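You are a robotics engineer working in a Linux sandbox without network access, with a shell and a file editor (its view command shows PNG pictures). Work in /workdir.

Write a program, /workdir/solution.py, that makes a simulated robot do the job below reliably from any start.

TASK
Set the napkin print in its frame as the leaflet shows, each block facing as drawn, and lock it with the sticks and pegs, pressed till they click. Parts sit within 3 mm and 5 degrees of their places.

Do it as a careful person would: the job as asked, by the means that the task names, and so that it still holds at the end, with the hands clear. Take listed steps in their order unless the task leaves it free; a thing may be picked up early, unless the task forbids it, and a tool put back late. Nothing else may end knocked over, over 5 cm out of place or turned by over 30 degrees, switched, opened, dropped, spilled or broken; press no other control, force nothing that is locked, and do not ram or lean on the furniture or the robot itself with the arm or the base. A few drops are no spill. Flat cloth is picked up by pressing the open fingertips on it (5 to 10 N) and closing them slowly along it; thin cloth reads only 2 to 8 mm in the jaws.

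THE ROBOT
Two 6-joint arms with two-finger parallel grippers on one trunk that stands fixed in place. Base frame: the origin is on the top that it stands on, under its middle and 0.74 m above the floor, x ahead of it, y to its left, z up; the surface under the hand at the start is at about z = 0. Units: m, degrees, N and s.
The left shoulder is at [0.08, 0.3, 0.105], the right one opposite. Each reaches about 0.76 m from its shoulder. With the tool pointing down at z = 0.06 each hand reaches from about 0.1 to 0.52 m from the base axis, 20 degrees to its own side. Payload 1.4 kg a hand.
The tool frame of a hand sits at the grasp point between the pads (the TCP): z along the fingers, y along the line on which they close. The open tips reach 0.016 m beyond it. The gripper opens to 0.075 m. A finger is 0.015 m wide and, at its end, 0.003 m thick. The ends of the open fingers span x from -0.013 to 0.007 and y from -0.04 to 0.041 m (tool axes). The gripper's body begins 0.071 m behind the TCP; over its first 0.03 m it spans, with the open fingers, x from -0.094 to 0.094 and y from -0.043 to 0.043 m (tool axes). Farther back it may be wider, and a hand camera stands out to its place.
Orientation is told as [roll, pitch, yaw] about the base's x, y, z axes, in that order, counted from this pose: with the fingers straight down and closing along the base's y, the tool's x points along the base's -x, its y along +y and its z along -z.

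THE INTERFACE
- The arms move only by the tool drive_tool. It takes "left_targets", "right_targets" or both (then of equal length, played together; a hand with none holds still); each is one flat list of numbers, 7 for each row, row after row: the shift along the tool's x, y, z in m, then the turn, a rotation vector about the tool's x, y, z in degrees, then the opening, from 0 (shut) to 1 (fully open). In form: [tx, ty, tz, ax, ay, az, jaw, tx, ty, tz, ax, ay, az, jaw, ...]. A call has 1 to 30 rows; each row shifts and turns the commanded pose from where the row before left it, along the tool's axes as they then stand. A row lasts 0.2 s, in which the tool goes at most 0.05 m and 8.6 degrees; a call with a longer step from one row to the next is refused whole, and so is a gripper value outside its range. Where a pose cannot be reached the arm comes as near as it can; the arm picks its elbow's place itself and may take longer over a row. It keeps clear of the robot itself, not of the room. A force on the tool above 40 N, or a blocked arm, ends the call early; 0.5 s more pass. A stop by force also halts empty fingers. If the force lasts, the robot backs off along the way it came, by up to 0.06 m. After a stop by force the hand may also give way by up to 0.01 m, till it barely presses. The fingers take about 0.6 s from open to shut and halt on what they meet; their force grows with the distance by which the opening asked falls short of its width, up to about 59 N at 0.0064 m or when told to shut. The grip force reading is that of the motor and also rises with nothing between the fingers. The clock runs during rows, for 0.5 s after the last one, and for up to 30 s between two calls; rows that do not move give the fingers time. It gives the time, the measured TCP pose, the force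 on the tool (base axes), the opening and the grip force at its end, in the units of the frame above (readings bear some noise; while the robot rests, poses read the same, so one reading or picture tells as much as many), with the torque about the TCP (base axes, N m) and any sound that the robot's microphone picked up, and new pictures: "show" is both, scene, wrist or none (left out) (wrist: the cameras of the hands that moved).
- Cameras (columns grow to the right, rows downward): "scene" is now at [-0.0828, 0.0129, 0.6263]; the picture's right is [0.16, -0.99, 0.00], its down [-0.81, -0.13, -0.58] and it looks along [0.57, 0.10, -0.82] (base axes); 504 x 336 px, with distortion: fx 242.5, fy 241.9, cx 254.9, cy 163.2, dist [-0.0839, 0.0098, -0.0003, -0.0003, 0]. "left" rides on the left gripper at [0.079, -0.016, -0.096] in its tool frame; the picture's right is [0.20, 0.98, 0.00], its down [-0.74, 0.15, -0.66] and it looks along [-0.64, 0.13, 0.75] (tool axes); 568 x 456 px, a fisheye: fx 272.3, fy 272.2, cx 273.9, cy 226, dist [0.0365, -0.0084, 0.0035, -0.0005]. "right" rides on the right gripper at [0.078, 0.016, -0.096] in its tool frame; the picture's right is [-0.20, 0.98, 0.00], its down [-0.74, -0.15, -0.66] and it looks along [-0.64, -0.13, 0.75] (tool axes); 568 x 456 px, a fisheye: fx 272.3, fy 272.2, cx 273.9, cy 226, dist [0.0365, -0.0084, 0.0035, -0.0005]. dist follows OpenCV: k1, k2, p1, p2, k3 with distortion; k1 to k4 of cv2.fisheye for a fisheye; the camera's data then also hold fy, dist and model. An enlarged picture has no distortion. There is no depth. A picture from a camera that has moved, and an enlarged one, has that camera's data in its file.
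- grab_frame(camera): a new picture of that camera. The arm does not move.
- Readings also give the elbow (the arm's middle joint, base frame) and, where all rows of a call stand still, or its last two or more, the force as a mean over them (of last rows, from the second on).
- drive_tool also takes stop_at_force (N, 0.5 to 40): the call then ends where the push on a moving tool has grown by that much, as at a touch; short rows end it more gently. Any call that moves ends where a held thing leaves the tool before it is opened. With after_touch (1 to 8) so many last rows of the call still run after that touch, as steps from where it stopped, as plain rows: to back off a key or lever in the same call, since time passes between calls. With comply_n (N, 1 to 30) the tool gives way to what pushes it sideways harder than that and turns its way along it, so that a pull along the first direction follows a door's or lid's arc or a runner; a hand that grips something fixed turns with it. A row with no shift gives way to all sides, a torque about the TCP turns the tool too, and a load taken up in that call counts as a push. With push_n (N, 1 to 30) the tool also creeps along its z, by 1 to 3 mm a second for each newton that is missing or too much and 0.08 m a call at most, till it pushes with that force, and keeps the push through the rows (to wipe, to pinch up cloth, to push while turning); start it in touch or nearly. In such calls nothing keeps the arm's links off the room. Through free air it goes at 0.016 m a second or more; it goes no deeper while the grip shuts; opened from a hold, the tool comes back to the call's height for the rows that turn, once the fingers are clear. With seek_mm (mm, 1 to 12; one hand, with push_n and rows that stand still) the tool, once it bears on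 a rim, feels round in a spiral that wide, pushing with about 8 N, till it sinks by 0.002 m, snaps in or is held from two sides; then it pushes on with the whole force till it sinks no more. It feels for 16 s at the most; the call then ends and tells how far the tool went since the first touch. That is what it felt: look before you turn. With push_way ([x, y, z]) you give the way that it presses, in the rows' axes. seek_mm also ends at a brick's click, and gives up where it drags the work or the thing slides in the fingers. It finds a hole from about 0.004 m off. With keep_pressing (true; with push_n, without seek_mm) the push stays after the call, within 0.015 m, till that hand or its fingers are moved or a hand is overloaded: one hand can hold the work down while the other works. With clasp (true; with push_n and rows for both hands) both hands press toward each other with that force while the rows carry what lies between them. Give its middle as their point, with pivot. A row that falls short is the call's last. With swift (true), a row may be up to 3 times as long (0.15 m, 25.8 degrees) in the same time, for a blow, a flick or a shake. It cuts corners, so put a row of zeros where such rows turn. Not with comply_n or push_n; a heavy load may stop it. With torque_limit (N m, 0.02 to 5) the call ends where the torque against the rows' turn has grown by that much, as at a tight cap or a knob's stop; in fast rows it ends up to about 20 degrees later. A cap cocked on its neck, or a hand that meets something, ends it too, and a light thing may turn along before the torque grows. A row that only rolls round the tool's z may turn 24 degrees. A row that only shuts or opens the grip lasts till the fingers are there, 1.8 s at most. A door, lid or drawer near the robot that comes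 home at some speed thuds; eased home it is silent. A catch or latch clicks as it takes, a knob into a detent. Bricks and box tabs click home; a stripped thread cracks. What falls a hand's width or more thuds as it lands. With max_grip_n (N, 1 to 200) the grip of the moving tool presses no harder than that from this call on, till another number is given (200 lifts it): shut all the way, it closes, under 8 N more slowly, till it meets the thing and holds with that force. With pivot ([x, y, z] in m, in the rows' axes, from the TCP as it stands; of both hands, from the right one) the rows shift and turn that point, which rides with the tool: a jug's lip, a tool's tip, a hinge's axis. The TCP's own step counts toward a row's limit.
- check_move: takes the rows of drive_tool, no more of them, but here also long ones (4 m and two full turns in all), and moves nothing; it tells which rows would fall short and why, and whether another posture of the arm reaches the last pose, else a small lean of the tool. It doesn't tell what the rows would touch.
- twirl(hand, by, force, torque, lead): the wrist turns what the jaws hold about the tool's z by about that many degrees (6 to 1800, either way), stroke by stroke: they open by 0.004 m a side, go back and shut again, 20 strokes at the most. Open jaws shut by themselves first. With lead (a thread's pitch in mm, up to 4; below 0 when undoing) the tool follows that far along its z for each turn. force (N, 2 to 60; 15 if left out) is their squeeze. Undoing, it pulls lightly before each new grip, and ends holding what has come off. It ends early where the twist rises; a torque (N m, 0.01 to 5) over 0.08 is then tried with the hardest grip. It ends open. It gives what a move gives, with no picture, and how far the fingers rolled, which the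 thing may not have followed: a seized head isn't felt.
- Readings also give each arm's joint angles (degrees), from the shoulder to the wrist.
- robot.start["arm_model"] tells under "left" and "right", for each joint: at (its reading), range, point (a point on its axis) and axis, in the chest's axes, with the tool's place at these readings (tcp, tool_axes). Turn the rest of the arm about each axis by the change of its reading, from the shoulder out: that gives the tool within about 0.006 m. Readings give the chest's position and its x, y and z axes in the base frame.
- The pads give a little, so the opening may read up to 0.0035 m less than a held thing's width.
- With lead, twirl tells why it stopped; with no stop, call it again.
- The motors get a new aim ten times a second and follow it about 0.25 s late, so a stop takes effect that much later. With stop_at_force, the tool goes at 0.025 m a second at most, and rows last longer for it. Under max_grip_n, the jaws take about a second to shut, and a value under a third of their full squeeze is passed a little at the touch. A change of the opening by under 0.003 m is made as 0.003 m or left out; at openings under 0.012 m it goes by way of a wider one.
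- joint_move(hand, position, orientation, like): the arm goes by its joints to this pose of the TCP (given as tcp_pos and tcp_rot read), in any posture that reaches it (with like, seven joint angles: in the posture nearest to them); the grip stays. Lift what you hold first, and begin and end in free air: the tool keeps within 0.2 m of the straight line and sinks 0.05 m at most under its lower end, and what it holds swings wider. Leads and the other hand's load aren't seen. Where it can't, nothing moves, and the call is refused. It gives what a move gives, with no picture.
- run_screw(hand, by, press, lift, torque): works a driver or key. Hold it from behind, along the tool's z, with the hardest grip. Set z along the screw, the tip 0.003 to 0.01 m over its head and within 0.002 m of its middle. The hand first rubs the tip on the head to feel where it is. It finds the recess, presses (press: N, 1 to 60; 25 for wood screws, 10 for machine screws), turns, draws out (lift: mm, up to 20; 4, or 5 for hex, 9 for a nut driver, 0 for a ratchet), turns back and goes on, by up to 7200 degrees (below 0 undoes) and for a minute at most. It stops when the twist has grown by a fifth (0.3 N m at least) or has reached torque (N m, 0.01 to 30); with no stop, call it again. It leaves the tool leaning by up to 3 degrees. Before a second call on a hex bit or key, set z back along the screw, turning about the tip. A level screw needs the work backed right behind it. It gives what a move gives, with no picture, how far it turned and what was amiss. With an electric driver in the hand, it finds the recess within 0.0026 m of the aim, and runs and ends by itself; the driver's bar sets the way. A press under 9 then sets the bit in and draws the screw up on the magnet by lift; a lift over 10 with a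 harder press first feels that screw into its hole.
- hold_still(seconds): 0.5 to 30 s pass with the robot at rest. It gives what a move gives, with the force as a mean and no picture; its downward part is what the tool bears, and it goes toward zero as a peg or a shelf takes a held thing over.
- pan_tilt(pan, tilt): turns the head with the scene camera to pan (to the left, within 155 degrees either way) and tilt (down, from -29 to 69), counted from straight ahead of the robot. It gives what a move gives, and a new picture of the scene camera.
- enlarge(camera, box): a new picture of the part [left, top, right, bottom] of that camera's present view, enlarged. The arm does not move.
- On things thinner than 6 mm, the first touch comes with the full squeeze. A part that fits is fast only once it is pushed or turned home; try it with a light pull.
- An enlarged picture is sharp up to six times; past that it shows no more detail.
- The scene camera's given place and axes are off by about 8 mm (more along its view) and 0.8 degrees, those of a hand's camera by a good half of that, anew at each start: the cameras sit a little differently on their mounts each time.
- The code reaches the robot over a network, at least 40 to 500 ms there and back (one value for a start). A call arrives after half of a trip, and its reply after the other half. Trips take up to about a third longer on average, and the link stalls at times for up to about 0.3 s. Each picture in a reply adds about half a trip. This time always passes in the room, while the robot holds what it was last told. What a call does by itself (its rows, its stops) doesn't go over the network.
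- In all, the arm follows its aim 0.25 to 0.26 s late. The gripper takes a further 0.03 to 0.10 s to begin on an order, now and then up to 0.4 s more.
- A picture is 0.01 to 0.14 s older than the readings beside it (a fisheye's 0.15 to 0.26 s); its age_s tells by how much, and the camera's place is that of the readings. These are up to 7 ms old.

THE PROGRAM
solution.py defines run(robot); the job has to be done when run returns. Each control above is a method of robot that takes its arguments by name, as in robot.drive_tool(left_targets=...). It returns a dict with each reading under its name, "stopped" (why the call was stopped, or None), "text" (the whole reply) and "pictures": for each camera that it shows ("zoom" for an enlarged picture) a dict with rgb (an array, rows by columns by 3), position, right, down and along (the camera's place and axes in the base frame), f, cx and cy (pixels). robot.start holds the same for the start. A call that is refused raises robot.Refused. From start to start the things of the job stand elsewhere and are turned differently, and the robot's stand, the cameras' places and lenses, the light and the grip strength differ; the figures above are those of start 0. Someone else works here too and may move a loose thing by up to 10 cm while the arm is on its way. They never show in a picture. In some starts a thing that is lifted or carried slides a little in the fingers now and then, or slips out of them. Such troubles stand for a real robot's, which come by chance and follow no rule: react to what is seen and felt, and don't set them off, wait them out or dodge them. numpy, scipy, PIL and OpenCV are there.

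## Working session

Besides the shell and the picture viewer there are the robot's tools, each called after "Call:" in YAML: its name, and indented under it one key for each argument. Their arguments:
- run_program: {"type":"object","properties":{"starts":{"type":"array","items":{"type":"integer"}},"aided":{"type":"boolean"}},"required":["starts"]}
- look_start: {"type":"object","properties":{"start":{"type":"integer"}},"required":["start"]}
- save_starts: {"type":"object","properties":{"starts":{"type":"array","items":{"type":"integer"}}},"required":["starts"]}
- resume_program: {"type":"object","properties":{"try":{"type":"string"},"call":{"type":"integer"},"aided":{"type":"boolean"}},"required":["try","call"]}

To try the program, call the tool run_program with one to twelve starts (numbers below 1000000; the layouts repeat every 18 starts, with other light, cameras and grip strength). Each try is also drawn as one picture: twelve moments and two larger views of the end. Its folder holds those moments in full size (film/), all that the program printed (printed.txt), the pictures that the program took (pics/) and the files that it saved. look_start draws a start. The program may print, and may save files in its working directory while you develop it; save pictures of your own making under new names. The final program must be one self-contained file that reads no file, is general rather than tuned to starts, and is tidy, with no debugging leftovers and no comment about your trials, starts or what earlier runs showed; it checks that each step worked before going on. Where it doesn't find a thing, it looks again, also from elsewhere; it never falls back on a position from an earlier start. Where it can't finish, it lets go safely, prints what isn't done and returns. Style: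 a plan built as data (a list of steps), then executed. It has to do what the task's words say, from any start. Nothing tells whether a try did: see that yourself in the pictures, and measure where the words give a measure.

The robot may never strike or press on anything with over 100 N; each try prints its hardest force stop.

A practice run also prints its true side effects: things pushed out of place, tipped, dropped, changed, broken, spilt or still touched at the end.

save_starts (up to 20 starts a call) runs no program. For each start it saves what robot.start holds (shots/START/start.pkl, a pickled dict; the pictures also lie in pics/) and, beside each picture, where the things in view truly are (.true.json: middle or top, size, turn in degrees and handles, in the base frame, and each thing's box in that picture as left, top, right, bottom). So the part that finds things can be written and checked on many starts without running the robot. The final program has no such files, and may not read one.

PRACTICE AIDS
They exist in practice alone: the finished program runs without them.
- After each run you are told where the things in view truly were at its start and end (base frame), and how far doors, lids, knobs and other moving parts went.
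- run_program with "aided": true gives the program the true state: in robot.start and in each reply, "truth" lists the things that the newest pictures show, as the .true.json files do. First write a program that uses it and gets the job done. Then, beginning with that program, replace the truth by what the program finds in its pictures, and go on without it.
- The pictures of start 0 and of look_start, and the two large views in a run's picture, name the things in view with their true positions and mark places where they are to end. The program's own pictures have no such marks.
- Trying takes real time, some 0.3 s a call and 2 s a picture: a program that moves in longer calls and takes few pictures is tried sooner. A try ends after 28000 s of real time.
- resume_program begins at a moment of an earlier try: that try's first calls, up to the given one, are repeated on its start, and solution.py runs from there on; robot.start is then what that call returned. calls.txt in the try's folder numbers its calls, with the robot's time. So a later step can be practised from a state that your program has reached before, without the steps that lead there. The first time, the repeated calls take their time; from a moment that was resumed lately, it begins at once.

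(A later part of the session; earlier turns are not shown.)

```bash
cd /workdir; cat dev/k_geom.py dev/k_kin.py dev/k_view.py dev/k_edges.py
```

```text
import collections
import contextlib
import copy
import functools
import itertools
import math
from dataclasses import dataclass, field

import cv2
import numpy as np
from scipy.spatial import ConvexHull
from scipy.spatial.transform import Rotation

# Lengths are in millimetres and angles in degrees; poses are 4 x 4 matrices.
X, Y, Z = np.eye(3)
DOWN = np.diag([-1.0, 1.0, -1.0])


def unit(v):
    v = np.asarray(v, float)
    return v / (np.linalg.norm(v, axis=-1, keepdims=True) + 1e-12)


def turn(vector):
    vector = np.asarray(vector, float)
    return Rotation.from_rotvec(vector.reshape(-1, 3), degrees=True).as_matrix().reshape(*vector.shape, 3)


def turn_of(matrix):
    return Rotation.from_matrix(matrix[..., :3, :3]).as_rotvec(degrees=True)


def pose(at=(0, 0, 0), axes=None):
    result = np.eye(4)
    result[:3, 3] = at
    if axes is not None:
        result[:3, :3] = axes[:3, :3]
    return result


def inv(T):
    return np.linalg.inv(T)


def carry(T, points):
    """Points moved by a pose, or by each of a stack of poses."""
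    shift = T[:3, 3] if T.ndim == 2 else T[..., None, :3, 3]
    return np.asarray(points, float) @ np.swapaxes(T[..., :3, :3], -1, -2) + shift


def shifted(T, by):
    return pose(T[:3, 3] + by, T)


def turned(T, vector, about=None):
    about = T[:3, 3] if about is None else about
    R = turn(vector)
    return pose(about + R @ (T[:3, 3] - about), R @ T[:3, :3])


def angle(a, b):
    return math.degrees(math.acos(np.clip(unit(a) @ unit(b), -1, 1)))


def swing(a, b):
    """The least turn that takes direction a to direction b."""
    return unit(np.cross(a, b)) * angle(a, b)


def nearest_axis(v):
    index = np.abs(v).argmax()
    return np.eye(3)[index] * np.sign(v[index])


def nearest_like(T, reference):
    """The axes that lie along those of `reference` and are nearest to those of T."""
    return reference[:3, :3] @ np.round(reference[:3, :3].T @ T[:3, :3])


def apart(A, B):
    return np.linalg.norm(A[:3, 3] - B[:3, 3]), np.linalg.norm(turn_of(A[:3, :3] @ B[:3, :3].T))


def wrap(degrees):
    return (degrees + 180) % 360 - 180


def heading(v):
    return math.degrees(math.atan2(v[1], v[0]))


def between(A, B, millimetres, degrees):
    """Poses on the straight way from A to B, in steps no longer than given."""
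    distance, rotation = apart(A, B)
    count = max(1, math.ceil(max(distance / millimetres, rotation / degrees)))
    shift, vector = B[:3, 3] - A[:3, 3], turn_of(B[:3, :3] @ A[:3, :3].T)
    return [pose(A[:3, 3] + shift * share, turn(vector * share) @ A[:3, :3]) for share in np.arange(1, count + 1) / count]


class Linkage:
    """Kinematics of one arm: a turning base, three hinges in a plane and a two-axis wrist."""

    MASSES = np.array([0, 1.3, 1.0, 0.45, 0, 0.7])

    def __init__(self, model, chest):
        self.used = used = [i for i, (low, high) in enumerate(model["range"]) if high > low]
        self.at = np.array(model["at"])[used]
        self.low, self.high = np.array(model["range"], float)[used].T
        self.points = (np.array(model["point"])[used] + chest) * 1000
        self.axes = unit(np.array(model["axis"])[used])
        axes = Rotation.from_matrix(np.array(model["tool_axes"]).T).as_matrix()
        self.tool = pose((np.array(model["tcp"]) + chest) * 1000, axes)
        self.base = self.points[0] * [1, 1, 0]
        lines = np.column_stack([self.axes[4], -self.axes[5]])
        along = np.linalg.lstsq(lines, self.points[5] - self.points[4], rcond=None)[0]
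        wrist = self.points[4] + along[0] * self.axes[4]
        self.wrist = carry(inv(self.tool), wrist)
        self.plane = heading(np.cross(self.axes[1], Z))
        flat = turn(-self.plane * Z)
        joints = (np.vstack([self.points[1:4], wrist]) - self.base) @ flat.T
        joints = joints[:, 0] + 1j * joints[:, 2]
        self.shoulder, self.links = joints[0], np.diff(joints)
        self.wrist_at = self._wrist_angles(flat @ axes)
        self.signs = np.sign([self.axes[0] @ Z, self.axes[4] @ X, self.axes[5] @ Z])
        self.middles = (self.points + np.vstack([self.points[1:], self.tool[:3, 3]])) / 2

    @staticmethod
    def _wrist_angles(R):
        R = R @ DOWN
        return np.degrees(np.stack([np.arctan2(R[..., 0, 2], R[..., 2, 2]), -np.arcsin(np.clip(R[..., 1, 2], -1, 1)),
                                    np.arctan2(R[..., 1, 0], R[..., 1, 1])], -1))

    def frames(self, joints):
        """How each link has moved from the model's posture."""
        result, T = [], np.eye(4)
        for point, R in zip(self.points, turn(self.axes * (joints - self.at)[:, None])):
            T = T @ pose(point - R @ point, R)
            result.append(T)
        return np.array(result)

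    def forward(self, joints):
        return self.frames(joints)[-1] @ self.tool

    def hinges(self, joints):
        """A point on each joint's axis, and the axis."""
        frames = self.frames(joints)
        return carry(frames, self.points[:, None])[:, 0], (frames[:, :3, :3] @ self.axes[..., None])[..., 0]

    def loads(self, joints):
        """The torque that the arm's weight puts on each joint, in N m."""
        points, axes = self.hinges(joints)
        middles = carry(self.frames(joints), self.middles[:, None])[:, 0]
        levers = np.einsum("jik,jk->ji", middles - points[:, None], np.cross(axes, Z))
        return np.triu(levers) @ self.MASSES / 100

    def inverse(self, T):
        """The joint angles for a tool pose or a stack of them; not a number out of reach."""
        wrist = T[..., :3, :3] @ self.wrist + T[..., :3, 3] - self.base
        plane = np.degrees(np.arctan2(wrist[..., 1], wrist[..., 0]))
        angles = self._wrist_angles(turn(-plane[..., None] * Z) @ T[..., :3, :3]) - self.wrist_at
        pitch, lean, roll = np.moveaxis(angles, -1, 0)
        end = np.hypot(wrist[..., 0], wrist[..., 1]) + 1j * wrist[..., 2] - self.links[2] * np.exp(-1j * np.radians(pitch))
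        span = end - self.shoulder
        upper, fore = np.abs(self.links[:2])
        cosine = (abs(span) ** 2 + upper ** 2 - fore ** 2) / (2 * upper * abs(span))
        first = upper * np.exp(1j * (np.angle(span) + np.arccos(np.clip(cosine, -1, 1))))
        a, b = -np.degrees(np.angle([first / self.links[0], (span - first) / self.links[1]]))
        change = [self.signs[0] * (plane - self.plane), a, b - a, pitch - b, self.signs[1] * lean, self.signs[2] * roll]
        return np.where(np.abs(cosine)[..., None] < 1, wrap(self.at + np.stack(change, -1)), np.nan)
class View:
    """One picture with its lens; `pose` is the camera's place as the robot reads it."""

    def __init__(self, picture):
        axes = np.array([picture["right"], picture["down"], picture["along"]], float).T
        self.pose = pose(np.array(picture["position"]) * 1000, Rotation.from_matrix(axes).as_matrix())
        self.focal = np.array([picture["f"], picture.get("fy", picture["f"])], float)
        self.centre = np.array([picture["cx"], picture["cy"]], float) - 0.5
        self.lens, self.dist = picture.get("model"), np.array(picture.get("dist", np.zeros(5)), float)
        self.rgb = np.asarray(picture["rgb"])
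        self.size = np.array(self.rgb.shape[1::-1])
        self.log = np.log(cv2.GaussianBlur(self.rgb.astype(np.float32), (0, 0), 0.7) + 10)
        self.valid = np.ones(self.rgb.shape[:2], np.uint8)
        if self.lens == "fisheye":
            rows, columns = np.indices(self.valid.shape)
            self.valid[np.hypot(columns - self.centre[0], rows - self.centre[1]) > 1.03 * self.focal[0]] = 0

    def pixels(self, points):
        """Where points given in the camera's axes show."""
        k, flat, depth = self.dist, points[..., :2], points[..., 2:]
        if self.lens == "fisheye":
            radius = np.linalg.norm(flat, axis=-1, keepdims=True) + 1e-9
            t = np.arctan2(radius, depth)
            q = flat / radius * t * (1 + t ** 2 * (k[0] + t ** 2 * (k[1] + t ** 2 * (k[2] + t ** 2 * k[3]))))
        else:
            q = flat / np.maximum(depth, 1.0)
            r2 = np.minimum((q * q).sum(-1, keepdims=True), 3.0)
            q = q * (1 + k[0] * r2 + k[1] * r2 ** 2)
        return q * self.focal + self.centre

    def rays(self, pixels):
        k, q = self.dist, (np.asarray(pixels, float) - self.centre) / self.focal
        seen = radius = np.linalg.norm(q, axis=-1, keepdims=True) + 1e-9
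        terms = k[:4] if self.lens == "fisheye" else [k[0], k[1], 0, 0]
        for _ in range(8):
            radius = seen / (1 + sum(term * radius ** (2 * i + 2) for i, term in enumerate(terms)))
        t = radius if self.lens == "fisheye" else np.arctan(radius)
        return np.concatenate([q / seen * np.sin(t), np.cos(t)], -1)

    def inside(self, pixels, border=3):
        within = np.all((pixels >= border) & (pixels <= self.size - 1 - border), -1)
        index = np.clip(np.rint(pixels), 0, self.size - 1).astype(int)
        return within & (self.valid[index[..., 1], index[..., 0]] > 0)

    def sample(self, pixels, image):
        grid = pixels.reshape(len(pixels), -1, 2).astype(np.float32)
        values = cv2.remap(image, grid[..., 0], grid[..., 1], cv2.INTER_LINEAR, borderMode=cv2.BORDER_REPLICATE)
        return values.reshape(pixels.shape[:-1] + image.shape[2:])


def disc(radius):
    return cv2.getStructuringElement(cv2.MORPH_ELLIPSE, (2 * radius + 1, 2 * radius + 1))


def grown(mask, pixels):
    return cv2.dilate(mask.astype(np.uint8), disc(pixels)) > 0


class Solid:
    """A convex body."""

    def __init__(self, corners):
        hull = ConvexHull(corners)
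        self.corners = np.asarray(corners, float)[hull.vertices]
        self.planes = np.unique(hull.equations.round(6), axis=0)
        self.middle = self.corners.mean(0)
        self.radius = np.linalg.norm(self.corners - self.middle, axis=1).max()

    def moved(self, T):
        result = copy.copy(self)
        result.corners, result.middle, result.planes = carry(T, self.corners), carry(T, self.middle), self.planes @ inv(T)
        return result

    def distance(self, points):
        return (points @ self.planes[:, :3].T + self.planes[:, 3]).max(-1)

    def hides(self, eye, points, grow):
        start = self.planes[:, :3] @ eye + self.planes[:, 3] - grow
        slope = (points - eye) @ self.planes[:, :3].T
        cross = -start / np.where(np.abs(slope) < 1e-9, 1e-9, slope)
        enter = np.where(slope < 0, cross, 0).max(-1)
        leave = np.where(slope >= 0, cross, 1).min(-1)
        return enter < leave


def box(low, high):
    return Solid(list(itertools.product(*zip(low, high))))


def clearance(points, solids, far=12.0):
    """How near each set of points comes to any of the solids, up to `far`."""
    result, flat = np.full(len(points), far), points.reshape(-1, 3)
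    owner = np.repeat(np.arange(len(points)), points.shape[1])
    order = np.argsort(flat[:, 2])
    flat, owner = flat[order], owner[order]
    least, most = flat.min(0), flat.max(0)
    for solid in solids:
        low, high = solid.corners.min(0) - far, solid.corners.max(0) + far
        if np.all(low < most) and np.all(high > least):
            below = flat[:np.searchsorted(flat[:, 2], high[2])]
            near = np.flatnonzero(np.all((below > low) & (below < high), 1))
            np.minimum.at(result, owner[near], solid.distance(flat[near]))
    return result


ANY = (0.0, 0.0, 0.0)
BRIGHTER = (1.0, 1.0, 1.0)
DARKER = (-1.0, -1.0, -1.0)


def edge(start, end, side, facing=(), contrast=ANY, weight=1.0, spacing=3.0, inset=0.5):
    """Samples along a straight edge, one row each.

    The edge shows when every direction in `facing` points at the camera. `contrast` is how the
    colour changes when crossing it toward `side`: in one given way, or in either of two.
    """
    start, end = np.array(start, float), np.array(end, float)
    count = max(1, round(np.linalg.norm(end - start) / spacing))
    points = start + np.outer((np.arange(count) + inset) / (count - 1 + 2 * inset), end - start)
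    facing = np.ravel([*facing, ANY, ANY][:2])
    rest = np.concatenate([unit(end - start), unit(side), facing, np.resize(unit(contrast), 6), [weight]])
    return np.column_stack([points, np.tile(rest, (count, 1))])


POINT, ALONG, SIDE, FACE_A, FACE_B = (slice(i, i + 3) for i in range(0, 15, 3))
CONTRASTS, WEIGHT = slice(15, 21), 21


def box_edges(low, high, weight=1.0, spacing=3.0, outward=ANY):
    rows, limits = [], np.array([low, high], float)
    for axis in range(3):
        a, b = (axis + 1) % 3, (axis + 2) % 3
        for i, j in itertools.product((0, 1), repeat=2):
            ends = limits.copy()
            ends[:, a], ends[:, b] = limits[i, a], limits[j, b]
            first, second = np.eye(3)[a] * (2 * i - 1), np.eye(3)[b] * (2 * j - 1)
            for facing, side, contrast, share in (((first, second), first - second, ANY, 0.5),
                                                  ((first, -second), second, outward, 1), ((-first, second), first, outward, 1)):
                rows.append(edge(*ends, side, facing, contrast, weight * share, spacing, 1.0))
    return np.vstack(rows)


@dataclass
class Sighting:
    """A shape's pose in a camera's axes, with how well its edges matched."""
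    pose: np.ndarray
    match: float = 0.0
    count: int = 0
    shown: float = 0.0
    information: np.ndarray = None

    @property
    def evidence(self):
        return (self.match - 0.4) * self.count


def facing_edges(shape, T):
    """The edge samples of a shape at T that it does not itself hide from the camera."""
    eye = inv(T)[:3, 3]
    rows = shape.edges(eye)
    sight = eye - rows[:, POINT]
    rows = rows[((sight * rows[:, FACE_A]).sum(1) >= 0) & ((sight * rows[:, FACE_B]).sum(1) >= 0)]
    for solid in shape.solids if len(shape.solids) > 1 else ():
        rows = rows[~solid.hides(eye, rows[:, POINT], -0.4)]
    return rows


def visible_edges(view, shape, T, screens):
    """The edge samples of a shape at T that the camera can see, and what share of them that is."""
    rows = facing_edges(shape, T)
    total = max(len(rows), 1)
    rows = rows[view.inside(view.pixels(carry(T, rows[:, POINT])))]
    points = carry(T, rows[:, POINT])
    for solid, grow in screens:
        shown = ~solid.hides(np.zeros(3), points, grow)
        rows, points = rows[shown], points[shown]
    return rows, len(rows) / total


def project_edges(view, rows, T):
    points = carry(T, rows[:, POINT])
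    at = view.pixels(points)
    along = unit(view.pixels(points + 0.2 * rows[:, ALONG] @ T[:3, :3].T) - at)
    normal = along[:, ::-1] * [1, -1]
    side = view.pixels(points + 0.2 * rows[:, SIDE] @ T[:3, :3].T) - at
    return at, along, normal * np.where((normal * side).sum(1, keepdims=True) < 0, -1, 1)


def edge_response(rows, gradient):
    first, second = np.moveaxis(rows[:, CONTRASTS].reshape(len(rows), *[1] * (gradient.ndim - 2), 2, 3), -2, 0)
    response = np.maximum((gradient * first).sum(-1), (gradient * second).sum(-1))
    return np.where(np.any(first, -1), response, np.linalg.norm(gradient, axis=-1))


def find_edges(view, image, rows, T, reach):
    """For each sample, the offsets and strengths of the four best edges across it in the picture."""
    at, along, normal = project_edges(view, rows, T)
    steps = np.arange(-reach - 2, reach + 3)
    grid = (at[:, None, None] + steps[:, None, None] * normal[:, None, None]
            + np.array([-1.2, 0, 1.2])[:, None] * along[:, None, None])
    profile = view.sample(grid, image).mean(2)
    response = edge_response(rows, (profile[:, 2:] - profile[:, :-2]) / 2)
    before, peak, after = response[:, :-2], response[:, 1:-1], response[:, 2:]
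    strength = np.where((peak > before) & (peak >= after), peak, 0)
    offset = steps[2:-2] + np.clip((before - after) / (2 * (before - 2 * peak + after) - 1e-9), -0.5, 0.5)
    best = np.argsort(-strength, 1)[:, :4]
    strength, offset = np.take_along_axis(strength, best, 1), np.take_along_axis(offset, best, 1)
    return at, normal, offset, np.clip((strength - 0.012) / 0.07, 0, 1) * (0.6 + 0.4 * strength / (strength[:, :1] + 1e-6))


def nudged(T, step):
    return pose(T[:3, 3] + step[:3], turn(step[3:]) @ T[:3, :3])


def difference(T, reference):
    return np.concatenate([T[:3, 3] - reference[:3, 3], turn_of(T[:3, :3] @ reference[:3, :3].T)])


def edge_slopes(view, points, origin, normal):
    """How far each sample moves across its edge, in pixels, per millimetre and degree of the pose."""
    at = view.pixels(points)
    shift = np.stack([((view.pixels(points + 0.05 * axis) - at) * normal).sum(1) / 0.05 for axis in np.eye(3)], 1)
    return np.column_stack([shift, np.radians(np.cross(points - origin, shift))])


def fit(view, shape, T, prior, screens=(), reaches=(10, 5, 3), anchor=None):
    """Moves a shape from T (camera axes) onto its edges; `prior` is the information that holds it at `anchor`."""
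    anchor, image = T if anchor is None else anchor, shape.image(view, np.linalg.norm(T[:3, 3]))
    for reach in reaches:
        rows, shown = visible_edges(view, shape, T, screens)
        if len(rows) < 8:
            return Sighting(T, information=prior)
        at, normal, offsets, strengths = find_edges(view, image, rows, T, reach)
        slopes = edge_slopes(view, carry(T, rows[:, POINT]), T[:3, 3], normal)
        index, start, step = np.arange(len(rows)), T, np.zeros(6)
        away = difference(start, anchor)
        for scale in np.geomspace(0.6 * reach, max(0.7, 0.2 * reach), 6):
            errors = offsets - (slopes @ step)[:, None]
            merits = strengths / (1 + (errors / scale) ** 2) ** 2
            best = merits.argmax(1)
            weights = merits[index, best] * rows[:, WEIGHT] / max(scale, 1.0) ** 2
            information = (slopes * weights[:, None]).T @ slopes
            step = np.linalg.solve(information + prior, slopes.T @ (weights * offsets[index, best]) - prior @ away)
        T = nudged(start, step)
    close = (strengths * np.exp(-((offsets - (slopes @ step)[:, None]) / 1.5) ** 2)).max(1)
    return Sighting(T, float(np.average(close, weights=rows[:, WEIGHT])), len(rows), shown, information)


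def spread(millimetres, degrees, axes=np.eye(3)):
    """The information matrix for given uncertainties along and about the columns of `axes`."""
    result = np.zeros((6, 6))
    result[:3, :3] = axes @ np.diag(np.ones(3) / np.square(millimetres)) @ axes.T
    result[3:, 3:] = axes @ np.diag(np.ones(3) / np.square(degrees)) @ axes.T
    return result


def slide_to_edges(view, shape, T, screens=(), reach=40, spins=(-4, -2, 0, 2, 4), sizes=(0.96, 1, 1.04)):
    """A coarse search: the camera turn and range that lay most of a shape's edges on edges of the picture."""
    rows, _ = visible_edges(view, shape, T, screens)
    if len(rows) < 8:
        return T
    rows = rows[::max(1, len(rows) // 160)]
    smooth = cv2.GaussianBlur(shape.image(view, np.linalg.norm(T[:3, 3])), (0, 0), 1.3)
    gradients = np.dstack([cv2.Sobel(smooth, cv2.CV_32F, *way) / 8 for way in ((1, 0), (0, 1))]) * view.valid[..., None]
    sight = unit(carry(T, rows[:, POINT]).mean(0))
    middle = view.pixels(sight * 100)
    shifts = np.array(list(itertools.product(np.arange(-reach, reach + 1, 3), repeat=2)), float)
    turns = turn(np.degrees(np.cross(sight, view.rays(middle + shifts))))
    best = (-1, T)
    for spin, size in itertools.product(spins, sizes):
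        trial = shifted(turned(T, sight * spin, sight * 0), sight * (size - 1) * np.linalg.norm(T[:3, 3]))
        normal = project_edges(view, rows, trial)[2]
        at = view.pixels(np.einsum("sij,nj->nsi", turns, carry(trial, rows[:, POINT])))
        index = np.clip(np.rint(at), 0, view.size - 1).astype(int)
        found = gradients[index[..., 1], index[..., 0]]
        across = found[..., :3] * normal[:, None, :1] + found[..., 3:] * normal[:, None, 1:]
        score = rows[:, WEIGHT] @ np.clip(edge_response(rows, across), 0, 0.07)
        if score.max() > best[0]:
            best = (score.max(), pose(axes=turns[score.argmax()]) @ trial)
    return best[1]
```

```bash
cd /workdir; cat dev/k_shapes.py dev/k_hand.py
```

```text
class Shape:
    """A rigid thing: the edges by which it is seen and the convex solids that it fills."""

    def __init__(self, rows, solids, colour=None, paint=None):
        """`paint` holds points at which its `colour` shows."""
        self.rows, self.solids, self.colour, self.paint = np.vstack(rows), solids, colour, paint
        self.corners = np.vstack([solid.corners for solid in solids])
        self.half = np.abs(self.corners).max(0)
        self.skin = np.vstack([self.corners, np.unique(box_edges(-self.half, self.half)[:, POINT], axis=0)])

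    def edges(self, eye):
        return self.rows

    def image(self, view, distance):
        """The form of a picture in which its edges show best."""
        return view.log


def leaf(start, end, width):
    start, end, t = np.array(start, float), np.array(end, float), np.arange(12) / 6
    across = unit(end - start)[::-1] * [1, -1]
    return start + np.outer(1 - np.abs(1 - t), end - start) + np.outer(width * np.sin(np.pi * t), across)


def bar(left, bottom, right, top):
    return np.array([(left, bottom), (right, bottom), (right, top), (left, top)], float)


def ring(centre, radius, contrast):
    ways = [turn(a * Z) @ X for a in range(0, 360, 24)]
    return [edge(centre + radius * u - 0.1 * np.cross(Z, u), centre + radius * u + 0.1 * np.cross(Z, u), u, [Z],
                 contrast) for u in ways]


class Block(Shape):
    """A wooden printing block with a raised, inked pattern on its +z face."""

    def __init__(self, length, width, ink, contrast, pattern):
        half = np.array([length / 2 - 0.2, width / 2 - 0.2, 11.6])
        rows = [box_edges(-half, half - 1.2 * Z, 0.6, 2.5 if length < 50 else 3.5)]
        for outline in pattern:
            for a, b in zip(outline, np.roll(outline, -1, 0)):
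                out = unit([b[1] - a[1], a[0] - b[0], 0])
                rows += [edge((*a, z), (*b, z), out, (Z, side), contrast) for z, side in ((11.6, -out), (10.4, out))]
        paint = [(*(point + outline.mean(0)) / 2, 11.6) for outline in pattern[1:] for point in outline]
        super().__init__(rows, [box(-half, half)], ink, np.array(paint))
        self.outline = rows[0]

    def edges(self, eye):
        """The pattern does not count when it is seen nearly edge-on."""
        return self.rows if angle(eye - self.half * Z, Z) < 76 else self.outline


def border_block(length):
    leaves = [leaf((x, -9.5), (x, 5.5), 4) for x in range(6 - length // 2, length // 2, 12)]
    return Block(length, 24, "blue", (1, 0.7, 0.1), [bar(1 - length / 2, 6.5, length / 2 - 1, 10.5)] + leaves)


def corner_block():
    angle_bar = np.array([(-10.5, -11), (-6.5, -11), (-6.5, 6.5), (11, 6.5), (11, 10.5), (-10.5, 10.5)])
    return Block(24, 24, "red", (0.3, 1, 0.7), [angle_bar, leaf((-5, 5), (9.2, -9.2), 5)])


def flower_block():
    leaves = [leaf((x, side * 1.1), (x + 14, side * 17), 3.5) for x in (-36, -22, -8) for side in (1, -1)]
    ways = [(turn(a * Z) @ X)[:2] for a in range(36, 360, 72)]
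    petals = [leaf((28.2, 0) + 3.5 * u, (28.2, 0) + 16.1 * u, 4.75) for u in ways]
    return Block(96, 48, "green", (1, 0.5, 0.5), [bar(-42.2, -1, 13, 1)] + leaves + petals)


def stick(length):
    half = np.array([length / 2, 5, 9])
    outline = box_edges(-half, half, 1, 2.5, ((-1, 0.6, 0.6), (-0.6, 1, 0.3)))
    return Shape([outline], [box(-half, half)], "brown", np.outer(np.linspace(-0.48, 0.48, 20), length * X))


class Peg(Shape):
    """A turned brass peg; its pilot points along -z."""

    PROFILE = ((-23.5, 2.8), (-22.2, 3.8), (-16.6, 3.8), (-16.5, 5.3), (-2.5, 5.9), (10.5, 5.9), (10.6, 10.3),
               (21.3, 10.3), (23.5, 6.5))
    GOLD = (0.0, 0.0, 1.0)

    def __init__(self):
        ways = [turn(a * Z) @ X for a in range(0, 360, 30)]
        parts = (self.PROFILE[:3], self.PROFILE[3:6], self.PROFILE[6:])
        solids = [Solid([r * u + z * Z for z, r in part for u in ways]) for part in parts]
        super().__init__([np.zeros((0, WEIGHT + 1))], solids, "gold", np.array(list(itertools.product((-2, 2), (-2, 2), range(-20, 21, 4)))))
        self.skin = np.array([np.interp(z, *np.transpose(self.PROFILE)) * u + z * Z for z in np.linspace(-23.5, 23.5, 22) for u in ways])

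    def image(self, view, distance):
        """How little yellow each pixel is, with the brass's highlights painted over."""
        yellow = view.log[..., 1] - view.log[..., 2]
        yellow = np.minimum(yellow, np.percentile(yellow[::4, ::4][view.valid[::4, ::4] > 0], 15) + 0.8)
        return -cv2.morphologyEx(yellow, cv2.MORPH_CLOSE, disc(round(2.2 * view.focal[0] / distance)))[..., None] * np.float32(self.GOLD)

    def edges(self, eye):
        rows, bearing, distance = [], heading(eye), math.hypot(*eye[:2])
        for (z0, r0), (z1, r1) in zip(self.PROFILE, self.PROFILE[1:]):
            if z1 - z0 > 3:
                limb = math.degrees(math.acos(np.clip((r0 + (r1 - r0) * (eye[2] - z0) / (z1 - z0)) / distance, -1, 1)))
                for u in turn(np.outer([bearing - limb, bearing + limb], Z)) @ X:
                    rows.append(edge(r0 * u + z0 * Z, r1 * u + z1 * Z, u, (), self.GOLD, 1, 1.6))
        for (z, r), way, arc in ((self.PROFILE[0], -1, 3), (self.PROFILE[6], -1, 7), (self.PROFILE[7], 1, 7)):
            side = bearing + (180 if way * (eye[2] - z) > 0 else 0)
            for a in np.linspace(-75, 75, 2 * arc + 1):
                if r < 4 or abs(a) > 40 or (way > 0 and abs(eye[2] - z) > 0.3 * distance):
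                    u = turn((side + a) * Z) @ X
                    point, along = r * u + z * Z, 0.1 * np.cross(Z, u)
                    rows.append(edge(point - along, point + along, way * Z, (), self.GOLD))
        if abs(eye[2]) <= 0.3 * distance:
            across = 5 * turn((bearing + 90) * Z) @ X
            rows.append(edge(23.5 * Z - across, 23.5 * Z + across, Z, (), self.GOLD, 1, 1.6))
        return np.vstack(rows)


PEG_LYING, PILOT = pose(8 * Z, turn(80 * Y)), 7.0

# The frame's axes: x away from the robot, y to the left, z up from its underside.
FRAME_INNER, FRAME_OUTER, FLOOR, RIM = np.array([61.5, 85.5]), np.array([71.5, 95.5]), 9.9, 19.0
HOLES = np.array([(-51.8, 13.0, FLOOR), (13.0, -75.8, FLOOR)])


def frame_shape():
    rows, solids = [], [box((*-FRAME_OUTER, 0), (*FRAME_OUTER, FLOOR))]
    for hole in HOLES:
        rows += ring(hole, 4.5, BRIGHTER)
    for out in (X, -X, Y, -Y):
        along = np.abs(np.cross(Z, out))

        def line(half, z):
            middle, arm = out * (half @ np.abs(out[:2])) + z * Z, along * (half @ along[:2] - 1)
            return middle - arm, middle + arm

        for ends, side, facing, contrast, weight in (
                (line(FRAME_INNER + 0.1, RIM), out, -out, BRIGHTER, 1), (line(FRAME_INNER, FLOOR - 0.2), -out, -out, BRIGHTER, 1),
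                (line(FRAME_OUTER - 0.2, RIM), -out, out, BRIGHTER, 1), (line(FRAME_OUTER, 0), out, out, BRIGHTER, 0.4),
                (line(FRAME_INNER, RIM), out, out, ANY, 0.15), (line(FRAME_OUTER, RIM), out, -out, ANY, 0.25)):
            rows.append(edge(*ends, side, [facing], contrast, weight, 4))
        inner = FRAME_INNER * np.abs(out[:2]) + FRAME_OUTER * along[:2]
        solids.append(Solid([p for half in (inner, FRAME_OUTER) for z in (FLOOR, RIM) for p in line(half + along[:2], z)]))
    return Shape(rows, solids)


# The board's axes: as the frame's, from the middle of its underside. It carries a rack for the pegs.
BOARD_HALF, BOARD_TOP = np.array([135.0, 400.0]), 9.0
RACK_LOW, RACK_HIGH = np.array([45.0, -370, BOARD_TOP]), np.array([85.0, -270, 21])
RACK_HOLES = np.array([(65.0, -295, 21), (65.0, -345, 21)])
FRAME_ON_BOARD = pose((-35, 0, BOARD_TOP))


def board_shape():
    felt = bar(*(4 - BOARD_HALF), *(BOARD_HALF - 4))
    rows = [edge((*a, BOARD_TOP), (*b, BOARD_TOP), (b[1] - a[1], a[0] - b[0], 0), [Z], (1, 0.6, 0.1), 1, 6)
            for a, b in zip(felt, np.roll(felt, -1, 0))]
    outer = bar(*-BOARD_HALF, *BOARD_HALF)
    for a, b in zip(outer, np.roll(outer, -1, 0)):
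        out = (b[1] - a[1], a[0] - b[0], 0)
        rows += [edge((*a, z), (*b, z), out, [out], contrast, 0.4, 6) for z, contrast in ((BOARD_TOP, DARKER), (0, BRIGHTER))]
    rows += [box_edges(RACK_LOW, RACK_HIGH, 0.6, 4)] + ring(RACK_HOLES[0], 4.7, BRIGHTER) + ring(RACK_HOLES[1], 4.7, BRIGHTER)
    return Shape(rows, [box((*-BOARD_HALF, 0), (*BOARD_HALF, BOARD_TOP)), box(RACK_LOW, RACK_HIGH)])


def post(x, y, radius, height):
    return Solid([radius * turn(a * Z) @ X + (x, y, z) for a in range(0, 360, 45) for z in (0, height)])


def leaflet_shape():
    """The leaflet leans back; its axes start at the middle of its foot."""
    ends, up = [210 * Y, -210 * Y], np.array([190.0, 0, 265])
    rows = [edge(*ends, X, (), (0, 0.3, 1), 1, 6)] + [edge(end, end + 0.15 * up, -end, (), (0, 0.3, 1), 1, 4) for end in ends]
    return Shape(rows, [Solid([end + corner for end in ends for corner in (0 * X, up - 25 * X, up * X)])])


class Group(Shape):
    """Several shapes at fixed poses, seen as one."""

    def __init__(self, members):
        self.members = members
        self.solids = [solid.moved(T) for shape, T in members for solid in shape.solids]

    def edges(self, eye):
        rows = [shape.edges(carry(inv(T), eye)).copy() for shape, T in self.members]
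        for own, (_, T) in zip(rows, self.members):
            own[:, POINT] = carry(T, own[:, POINT])
            for columns in (ALONG, SIDE, FACE_A, FACE_B):
                own[:, columns] = own[:, columns] @ T[:3, :3].T
        return np.vstack(rows)


SHAPES = {"corner": corner_block(), "short border": border_block(48), "long border": border_block(96),
          "flower": flower_block(), "short stick": stick(95), "long stick": stick(170), "peg": Peg()}
FRAME, BOARD, LEAFLET = frame_shape(), board_shape(), leaflet_shape()


ROBOT_STAND = [post(0, 0, 48, 700), post(60, 300, 40, 130), post(60, -300, 40, 130)]
DRESS_FORM = post(285, 470, 200, 800)  # In the board's axes: it stands beyond the far left corner.


class Trouble(Exception):
    """A step did not go as planned."""


class Defeat(Exception):
    """The job cannot be finished."""


# A finger's cross sections from its tip back: z, the x of its slanted edge, and its inner and outer y.
FINGER = ((17, -6, 0, 2.8), (-11, -31, 1, 7.7), (-49, -96, 2, 22), (-71, -96, 2, 8))
FINGER_FRONT, TIP, WIDE_OPEN = 6.5, 17.0, 75.0
HAND_BODY = [box((-94, -43, -150), (6, 43, -71)), box((-100, -56, -230), (12, 56, -150)), box((6, -40, -130), (95, 40, -88))]
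BODY_CORNERS = np.vstack([solid.corners for solid in HAND_BODY])


@functools.cache
def finger_solids(opening):
    return [Solid([(x, side * (opening / 2 + y), z) for z, back, *ys in pair for x in (back, FINGER_FRONT) for y in ys])
            for side in (1, -1) for pair in zip(FINGER, FINGER[1:])]


@functools.cache
def gripper_points(opening):
    """Points all over the gripper, to test it for room."""
    points = []
    for z in (TIP, 13, 8, 3, -3, -11, -20, -30, -40, -49, -60):
        back, *ys = (np.interp(-z, [-row[0] for row in FINGER], [row[i] for row in FINGER]) for i in (1, 2, 3))
        xs = np.linspace(back, FINGER_FRONT, min(6, math.ceil((FINGER_FRONT - back) / 6) + 1))
        points += [(x, side * (opening / 2 + y), z) for x in xs for y in ys for side in (1, -1)]
    for solid in HAND_BODY:
        grid = np.linspace(solid.corners.min(0), solid.corners.max(0), 4).T
        points += [p for p in itertools.product(*grid) if solid.distance(np.array(p)) > -1]
    return np.array(points)


def finger_outline(opening):
    rows = []
    for out in (Y, -Y):
        def line(start, end, side, facing, weight, count):
            a, b = (np.array([x, out[1] * (opening / 2 + y), z]) for x, y, z in (start, end))
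            rows.append(edge(a, b, side, facing, BRIGHTER, weight, np.linalg.norm(b - a) / count))

        line((6.5, -0.1, 14), (6.5, 2.1, -35), -out, [out], 1, 16)
        line((5.6, 3.2, 14), (5.6, 7.6, -10.8), out, [-out], 1, 8)
        line((5.6, 7.6, -10.8), (5.8, 21.8, -45), out, [-out], 1, 8)
        line((-8.3, -0.1, 14), (-34, 1.15, -14), -out, [-out], 1, 8)
        line((4.5, -0.1, 16), (-5.3, -0.1, 16), -out, [-out], 0.7, 8)
        line((5.9, 0.6, 16), (5.9, 2.2, 16), Z, (), 3, 3)
    return Shape(rows, finger_solids(opening)[:1])


class Calibration:
    """Where an arm's tool truly is for given joint readings, as a Kalman filter.

    The unknowns, six of each: the joints' offsets, their sag under load, their play, and the pose of the arm's base.
    """

    PLAY = np.array([0.25, 0.12, 0.12, 0.15, 0.2, 0.25])

    def __init__(self, linkage):
        self.linkage, self.state = linkage, np.zeros(24)
        self.cover = np.diag(np.concatenate([[3.0] * 6, [0.3] * 6, self.PLAY, [10.0, 10.0, 5.0], [1.0] * 3]) ** 2)

    def base(self):
        return nudged(pose(self.linkage.base), self.state[18:]) @ pose(-self.linkage.base)

    def true_joints(self, joints):
        offset, sag, play = self.state[:18].reshape(3, 6)
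        return joints + offset + sag * self.linkage.loads(joints) + play

    def tool(self, joints):
        return self.base() @ self.linkage.forward(self.true_joints(joints))

    def joints_for(self, T, near):
        """The readings that put the tool at T; they are exact for postures like `near`."""
        return self.linkage.inverse(inv(self.base()) @ T) - (self.true_joints(near) - near)

    def limits(self):
        """The least and the greatest readings that the joints reach; their stops are met at the true angles."""
        offset = self.state[:6]
        return self.linkage.low - np.minimum(offset, 0), self.linkage.high - np.maximum(offset, 0)

    def margin(self, joints):
        """How far the nearest joint is from its limit."""
        low, high = self.limits()
        return np.nan_to_num(np.minimum(joints - low, high - joints).min(-1), nan=-90.0)

    def slopes(self, joints):
        points, axes = self.linkage.hinges(self.true_joints(joints))
        base, tip = self.base(), self.tool(joints)[:3, 3]
        points, axes = carry(base, np.vstack([points, [self.linkage.base] * 3])), np.vstack([axes @ base[:3, :3].T, X, Y, Z])
        turns = np.column_stack([np.radians(np.cross(axes, tip - points)), axes]).T
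        own = turns[:, :6]
        return np.column_stack([own, own * self.linkage.loads(joints), own, np.eye(6)[:, :3], turns[:, 6:]])

    def moved(self, travel):
        kept = np.ones(24)
        kept[12:18] = np.exp(-np.abs(travel) / 3 - 0.05)
        self.state *= kept
        self.cover *= np.outer(kept, kept)
        self.cover[12:18, 12:18] += np.diag(self.PLAY ** 2 * (1 - kept[12:18] ** 2))

    def doubt(self, joints):
        """The covariance of the tool's pose as one picture would tell it."""
        slopes = self.slopes(joints)
        return slopes @ self.cover @ slopes.T + inv(spread(0.15, 0.08))

    def learn(self, joints, seen, information):
        """Takes in the tool's pose as seen; `information` is what the picture added to `doubt`."""
        before = self.state.copy()
        for _ in range(3):
            slopes, doubt = self.slopes(joints), self.doubt(joints)
            gain = self.cover @ slopes.T @ inv(doubt)
            self.state = before + gain @ (difference(seen, self.tool(joints)) + slopes @ (self.state - before))
        self.cover -= gain @ (doubt - inv(inv(doubt) + information)) @ gain.T
        self.cover = (self.cover + self.cover.T) / 2


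class Hand:
    """One arm with its gripper and camera. It is told true poses, and corrects for its errors and its friction."""

    STICTION = np.array([0.17, 0.33, 0.28, 0.25, 0.2, 0.25])
    TREMOR = np.outer([0.8, -0.68, 0.56, -0.44, 0.32, -0.2, 0.1, 0], [0.55, 1, 1, 1, 0.7, 0.8])
    STIFFNESS = np.array([1.4, 1.4, 1.4, 0.18, 0.18, 0.18])

    def __init__(self, robot, side):
        self.robot, self.side = robot, side
        self.linkage = Linkage(robot.start["arm_model"][side], np.array(robot.start["chest position"]))
        self.calibration = Calibration(self.linkage)
        self.joints, self.heard = self.linkage.at, ""
        self.note(robot.start)
        self.mount = inv(self.linkage.forward(self.joints)) @ View(robot.start["pictures"][side]).pose
        self.jaw, self.held, self.grip, self.taken_at = WIDE_OPEN, None, None, None
        self.shunned = []
        self.forget_aim()

    def note(self, reply):
        axes = Rotation.from_euler("xyz", reply[f"{self.side}_tcp_rot"], degrees=True).as_matrix() @ DOWN
        joints = self.linkage.inverse(pose(np.array(reply[f"{self.side}_tcp_pos"]) * 1000, axes))
        if np.isnan(joints).any():
            joints = np.array(reply[f"{self.side}_joint angles"])[self.linkage.used]
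        self.calibration.moved(joints - self.joints)
        self.joints, self.width = joints, reply[f"{self.side}_width"] * 1000
        self.force = np.array(reply.get(f"{self.side}_mean force", reply[f"{self.side}_force"]))
        self.reply = reply
        self.heard += str(reply.get("heard", ""))

    def forget_aim(self):
        self.wanted, self.lead = self.joints, np.zeros(6)
        self.aim = self.linkage.forward(self.joints)

    @property
    def tool(self):
        return self.calibration.tool(self.joints)

    @property
    def goal(self):
        """Where the tool was last told to be."""
        return self.calibration.tool(self.wanted)

    def height_over(self, T):
        """How far the held part is above a pose."""
        return (self.tool @ self.grip - T)[2, 3]

    def posture(self, T):
        """The joint readings for a pose; the tool points farther outward where the reach asks for it."""
        outward = np.cross(unit((T[:3, 3] - self.linkage.base) * [1, 1, 0]), Z)
        low, high = self.calibration.limits()
        for lean in range(90):
            leaning = turned(T, lean * outward)
            joints = self.calibration.joints_for(leaning, self.joints)
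            if joints[3] < high[3] - 2:
                joints = self.calibration.joints_for(leaning, joints)
                return np.clip(joints, low + 1.5, high - 1.5)
        raise Trouble("a pose is out of reach")

    def targets(self, postures):
        poses = [self.aim, *map(self.linkage.forward, postures)]
        steps = [inv(A) @ B for A, B in zip(poses, poses[1:])]
        return {f"{self.side}_targets": [float(v) for T in steps for v in (*T[:3, 3] / 1000, *turn_of(T), self.jaw / WIDE_OPEN)]}

    def shun(self, T, cost):
        """Makes the planning avoid postures like the one for T."""
        self.shunned.append((self.calibration.joints_for(T, self.linkage.at), cost))

    def gets_to(self, T):
        """Asks the robot whether the arm can work at and around a pose without meeting the robot itself."""
        try:
            around = [self.posture(shifted(P, 5 * aside)) for P in (self.ascent(T, 60)[-1], T @ pose(-50 * Z), T) for aside in (X, Y, -X, -Y)]
            stops = [self.wanted, self.tucked(self.wanted), self.tucked(around[0]), around[0]]
            way = [joints for a, b in zip(stops, stops[1:]) for joints in np.linspace(a, b, 7)[1:]] + around[1:]
            return "would meet" not in self.robot.check_move(**self.targets(way))["text"]
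        except Trouble:
            return False
        except self.robot.Refused:
            return True

    def drive(self, aims, **options):
        for first in range(0, len(aims), 30):
            batch = aims[first:first + 30]
            self.note(self.robot.drive_tool(**self.targets(batch), **options))
            self.aim = self.linkage.forward(batch[-1])
            if self.reply["stopped"]:
                self.forget_aim()
                raise Trouble(f"the {self.side} arm was stopped: {self.reply['stopped']}")

    def play(self, postures, tremble=False, **options):
        """Moves through postures, one a row.

        Each aim leads its posture by the joints' friction. A fading tremor at the end shakes that friction out.
        """
        aims = []
        for joints in postures:
            self.lead = np.clip(self.lead + 4 * (joints - self.wanted), -self.STICTION, self.STICTION)
            self.wanted = joints
            aims.append(joints + self.lead)
        if tremble:
            aims, self.lead = aims + list(self.wanted + self.TREMOR), np.zeros(6)
        self.drive(aims, **options)

    def anchor(self):
        """Commands the present posture outright, so that the rows, which are only steps, count from a known pose."""
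        T, like = self.linkage.forward(self.wanted), np.array(self.reply[f"{self.side}_joint angles"])
        like[self.linkage.used] = self.wanted
        orientation = Rotation.from_matrix(T[:3, :3] @ DOWN).as_euler("xyz", degrees=True)
        self.note(self.robot.joint_move(hand=self.side, position=(T[:3, 3] / 1000).tolist(), orientation=orientation.tolist(), like=like.tolist()))
        self.aim, self.lead = T, np.zeros(6)

    def catch_up(self):
        """Mends, in free air, the error that rows leave behind when they fall short."""
        distance, rotation = apart(self.tool, self.goal)
        if distance > 40 or rotation > 15:
            self.forget_aim()
            raise Trouble(f"the {self.side} arm has not got there")
        if distance > 6 or rotation > 1.5:
            self.anchor()

    def swing_to(self, start, end, millimetres=30.0):
        """Postures on the way from one to another by the joints."""
        poses = [self.linkage.forward(start + (end - start) * share) for share in np.linspace(0, 1, 9)]
        distance, rotation = np.max([apart(A, B) for A, B in zip(poses, poses[1:])], 0) * 8
        count = max(1, math.ceil(max(distance / millimetres, rotation / 6.5)))
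        return list(np.linspace(start, end, count + 1)[1:])

    def way(self, poses, millimetres):
        """Postures on the straight lines from pose to pose."""
        postures = [self.posture(poses[0])]
        for start, end in zip(poses, poses[1:]):
            for T in between(start, end, 0.95 * millimetres, 6):
                postures += self.swing_to(postures[-1], self.posture(T), millimetres)
        return postures[1:]

    def ascent(self, T, rise):
        """The poses by which the tool rises from T; close to its shoulder it also gives way outward."""
        away = (T[:3, 3] - self.linkage.base) * [1, 1, 0]
        outward = min(150 - np.linalg.norm(away), rise - 10)
        if outward <= 0:
            return [T, shifted(T, rise * Z)]
        return [T, shifted(T, 10 * Z), shifted(T, rise * Z + outward * unit(away))]

    def tucked(self, joints):
        """A posture with the same heading and roll in which the arm is drawn in and the hand is high."""
        home = self.posture(pose(self.linkage.base + (190, 0, 130), DOWN))
        return np.array([joints[0], *home[1:5], joints[5]])

    def move(self, *poses, step=12.0, **options):
        self.play(self.way([self.goal, *poses], step), **options)

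    def settle(self, T):
        """Brings the tool to T in free air, by what the joints read."""
        self.move(T, step=8, tremble=True)
        for within in (1.0, 1.2, 1.4, 1.6, 1.9, 2.2, 2.6, 3.0, 3.5):
            off = max(apart(self.tool, self.goal))
            if off < within:
                return
            if off > 11:
                break
            self.lead = self.lead + 0.4 * (self.wanted - self.joints)
            self.lead /= max(1, np.abs(self.lead).max() / 1.2)
            self.drive(list(self.wanted + self.lead + self.TREMOR))
        raise Trouble(f"something is in the way of the {self.side} hand")

    def bear(self, force, posture=None, tremble=False):
        """Presses with a force at the fingertips: the joints' aims go as far beyond a posture as their softness asks."""
        posture = self.wanted if posture is None else posture
        points, axes = self.linkage.hinges(posture)
        levers = carry(self.linkage.forward(posture), TIP * Z) - points
        aim = posture + np.cross(axes, levers) @ force / 1000 / self.STIFFNESS
        self.play(self.swing_to(self.wanted, aim, 4) + [aim] * 3, tremble)

    def press(self, T):
        """Presses straight down from the pose T, harder and harder, eases off, and tells whether something has clicked."""
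        def upright():
            return self.posture(shifted(T, (self.tool - T)[2, 3] * Z))

        drift = np.zeros(6)
        for force in (10, 15, 20, 24, 28, 32):
            if "snap" not in self.heard:
                self.bear(-force * Z, upright() - drift)
                drift += 0.5 * (self.joints - upright())
        self.bear(0 * Z, upright())
        return "snap" in self.heard

    def open(self, millimetres, **options):
        self.jaw = float(np.clip(millimetres, 0, WIDE_OPEN))
        self.play([self.wanted], **options)

    def picture(self, box=None):
        if box is None:
            return View(self.robot.grab_frame(camera=self.side)["pictures"][self.side])
        return View(self.robot.enlarge(camera=self.side, box=[round(v) for v in box])["pictures"]["zoom"])

    def fingers(self):
        return [solid.moved(self.tool) for solid in finger_solids(round(self.width))]
```

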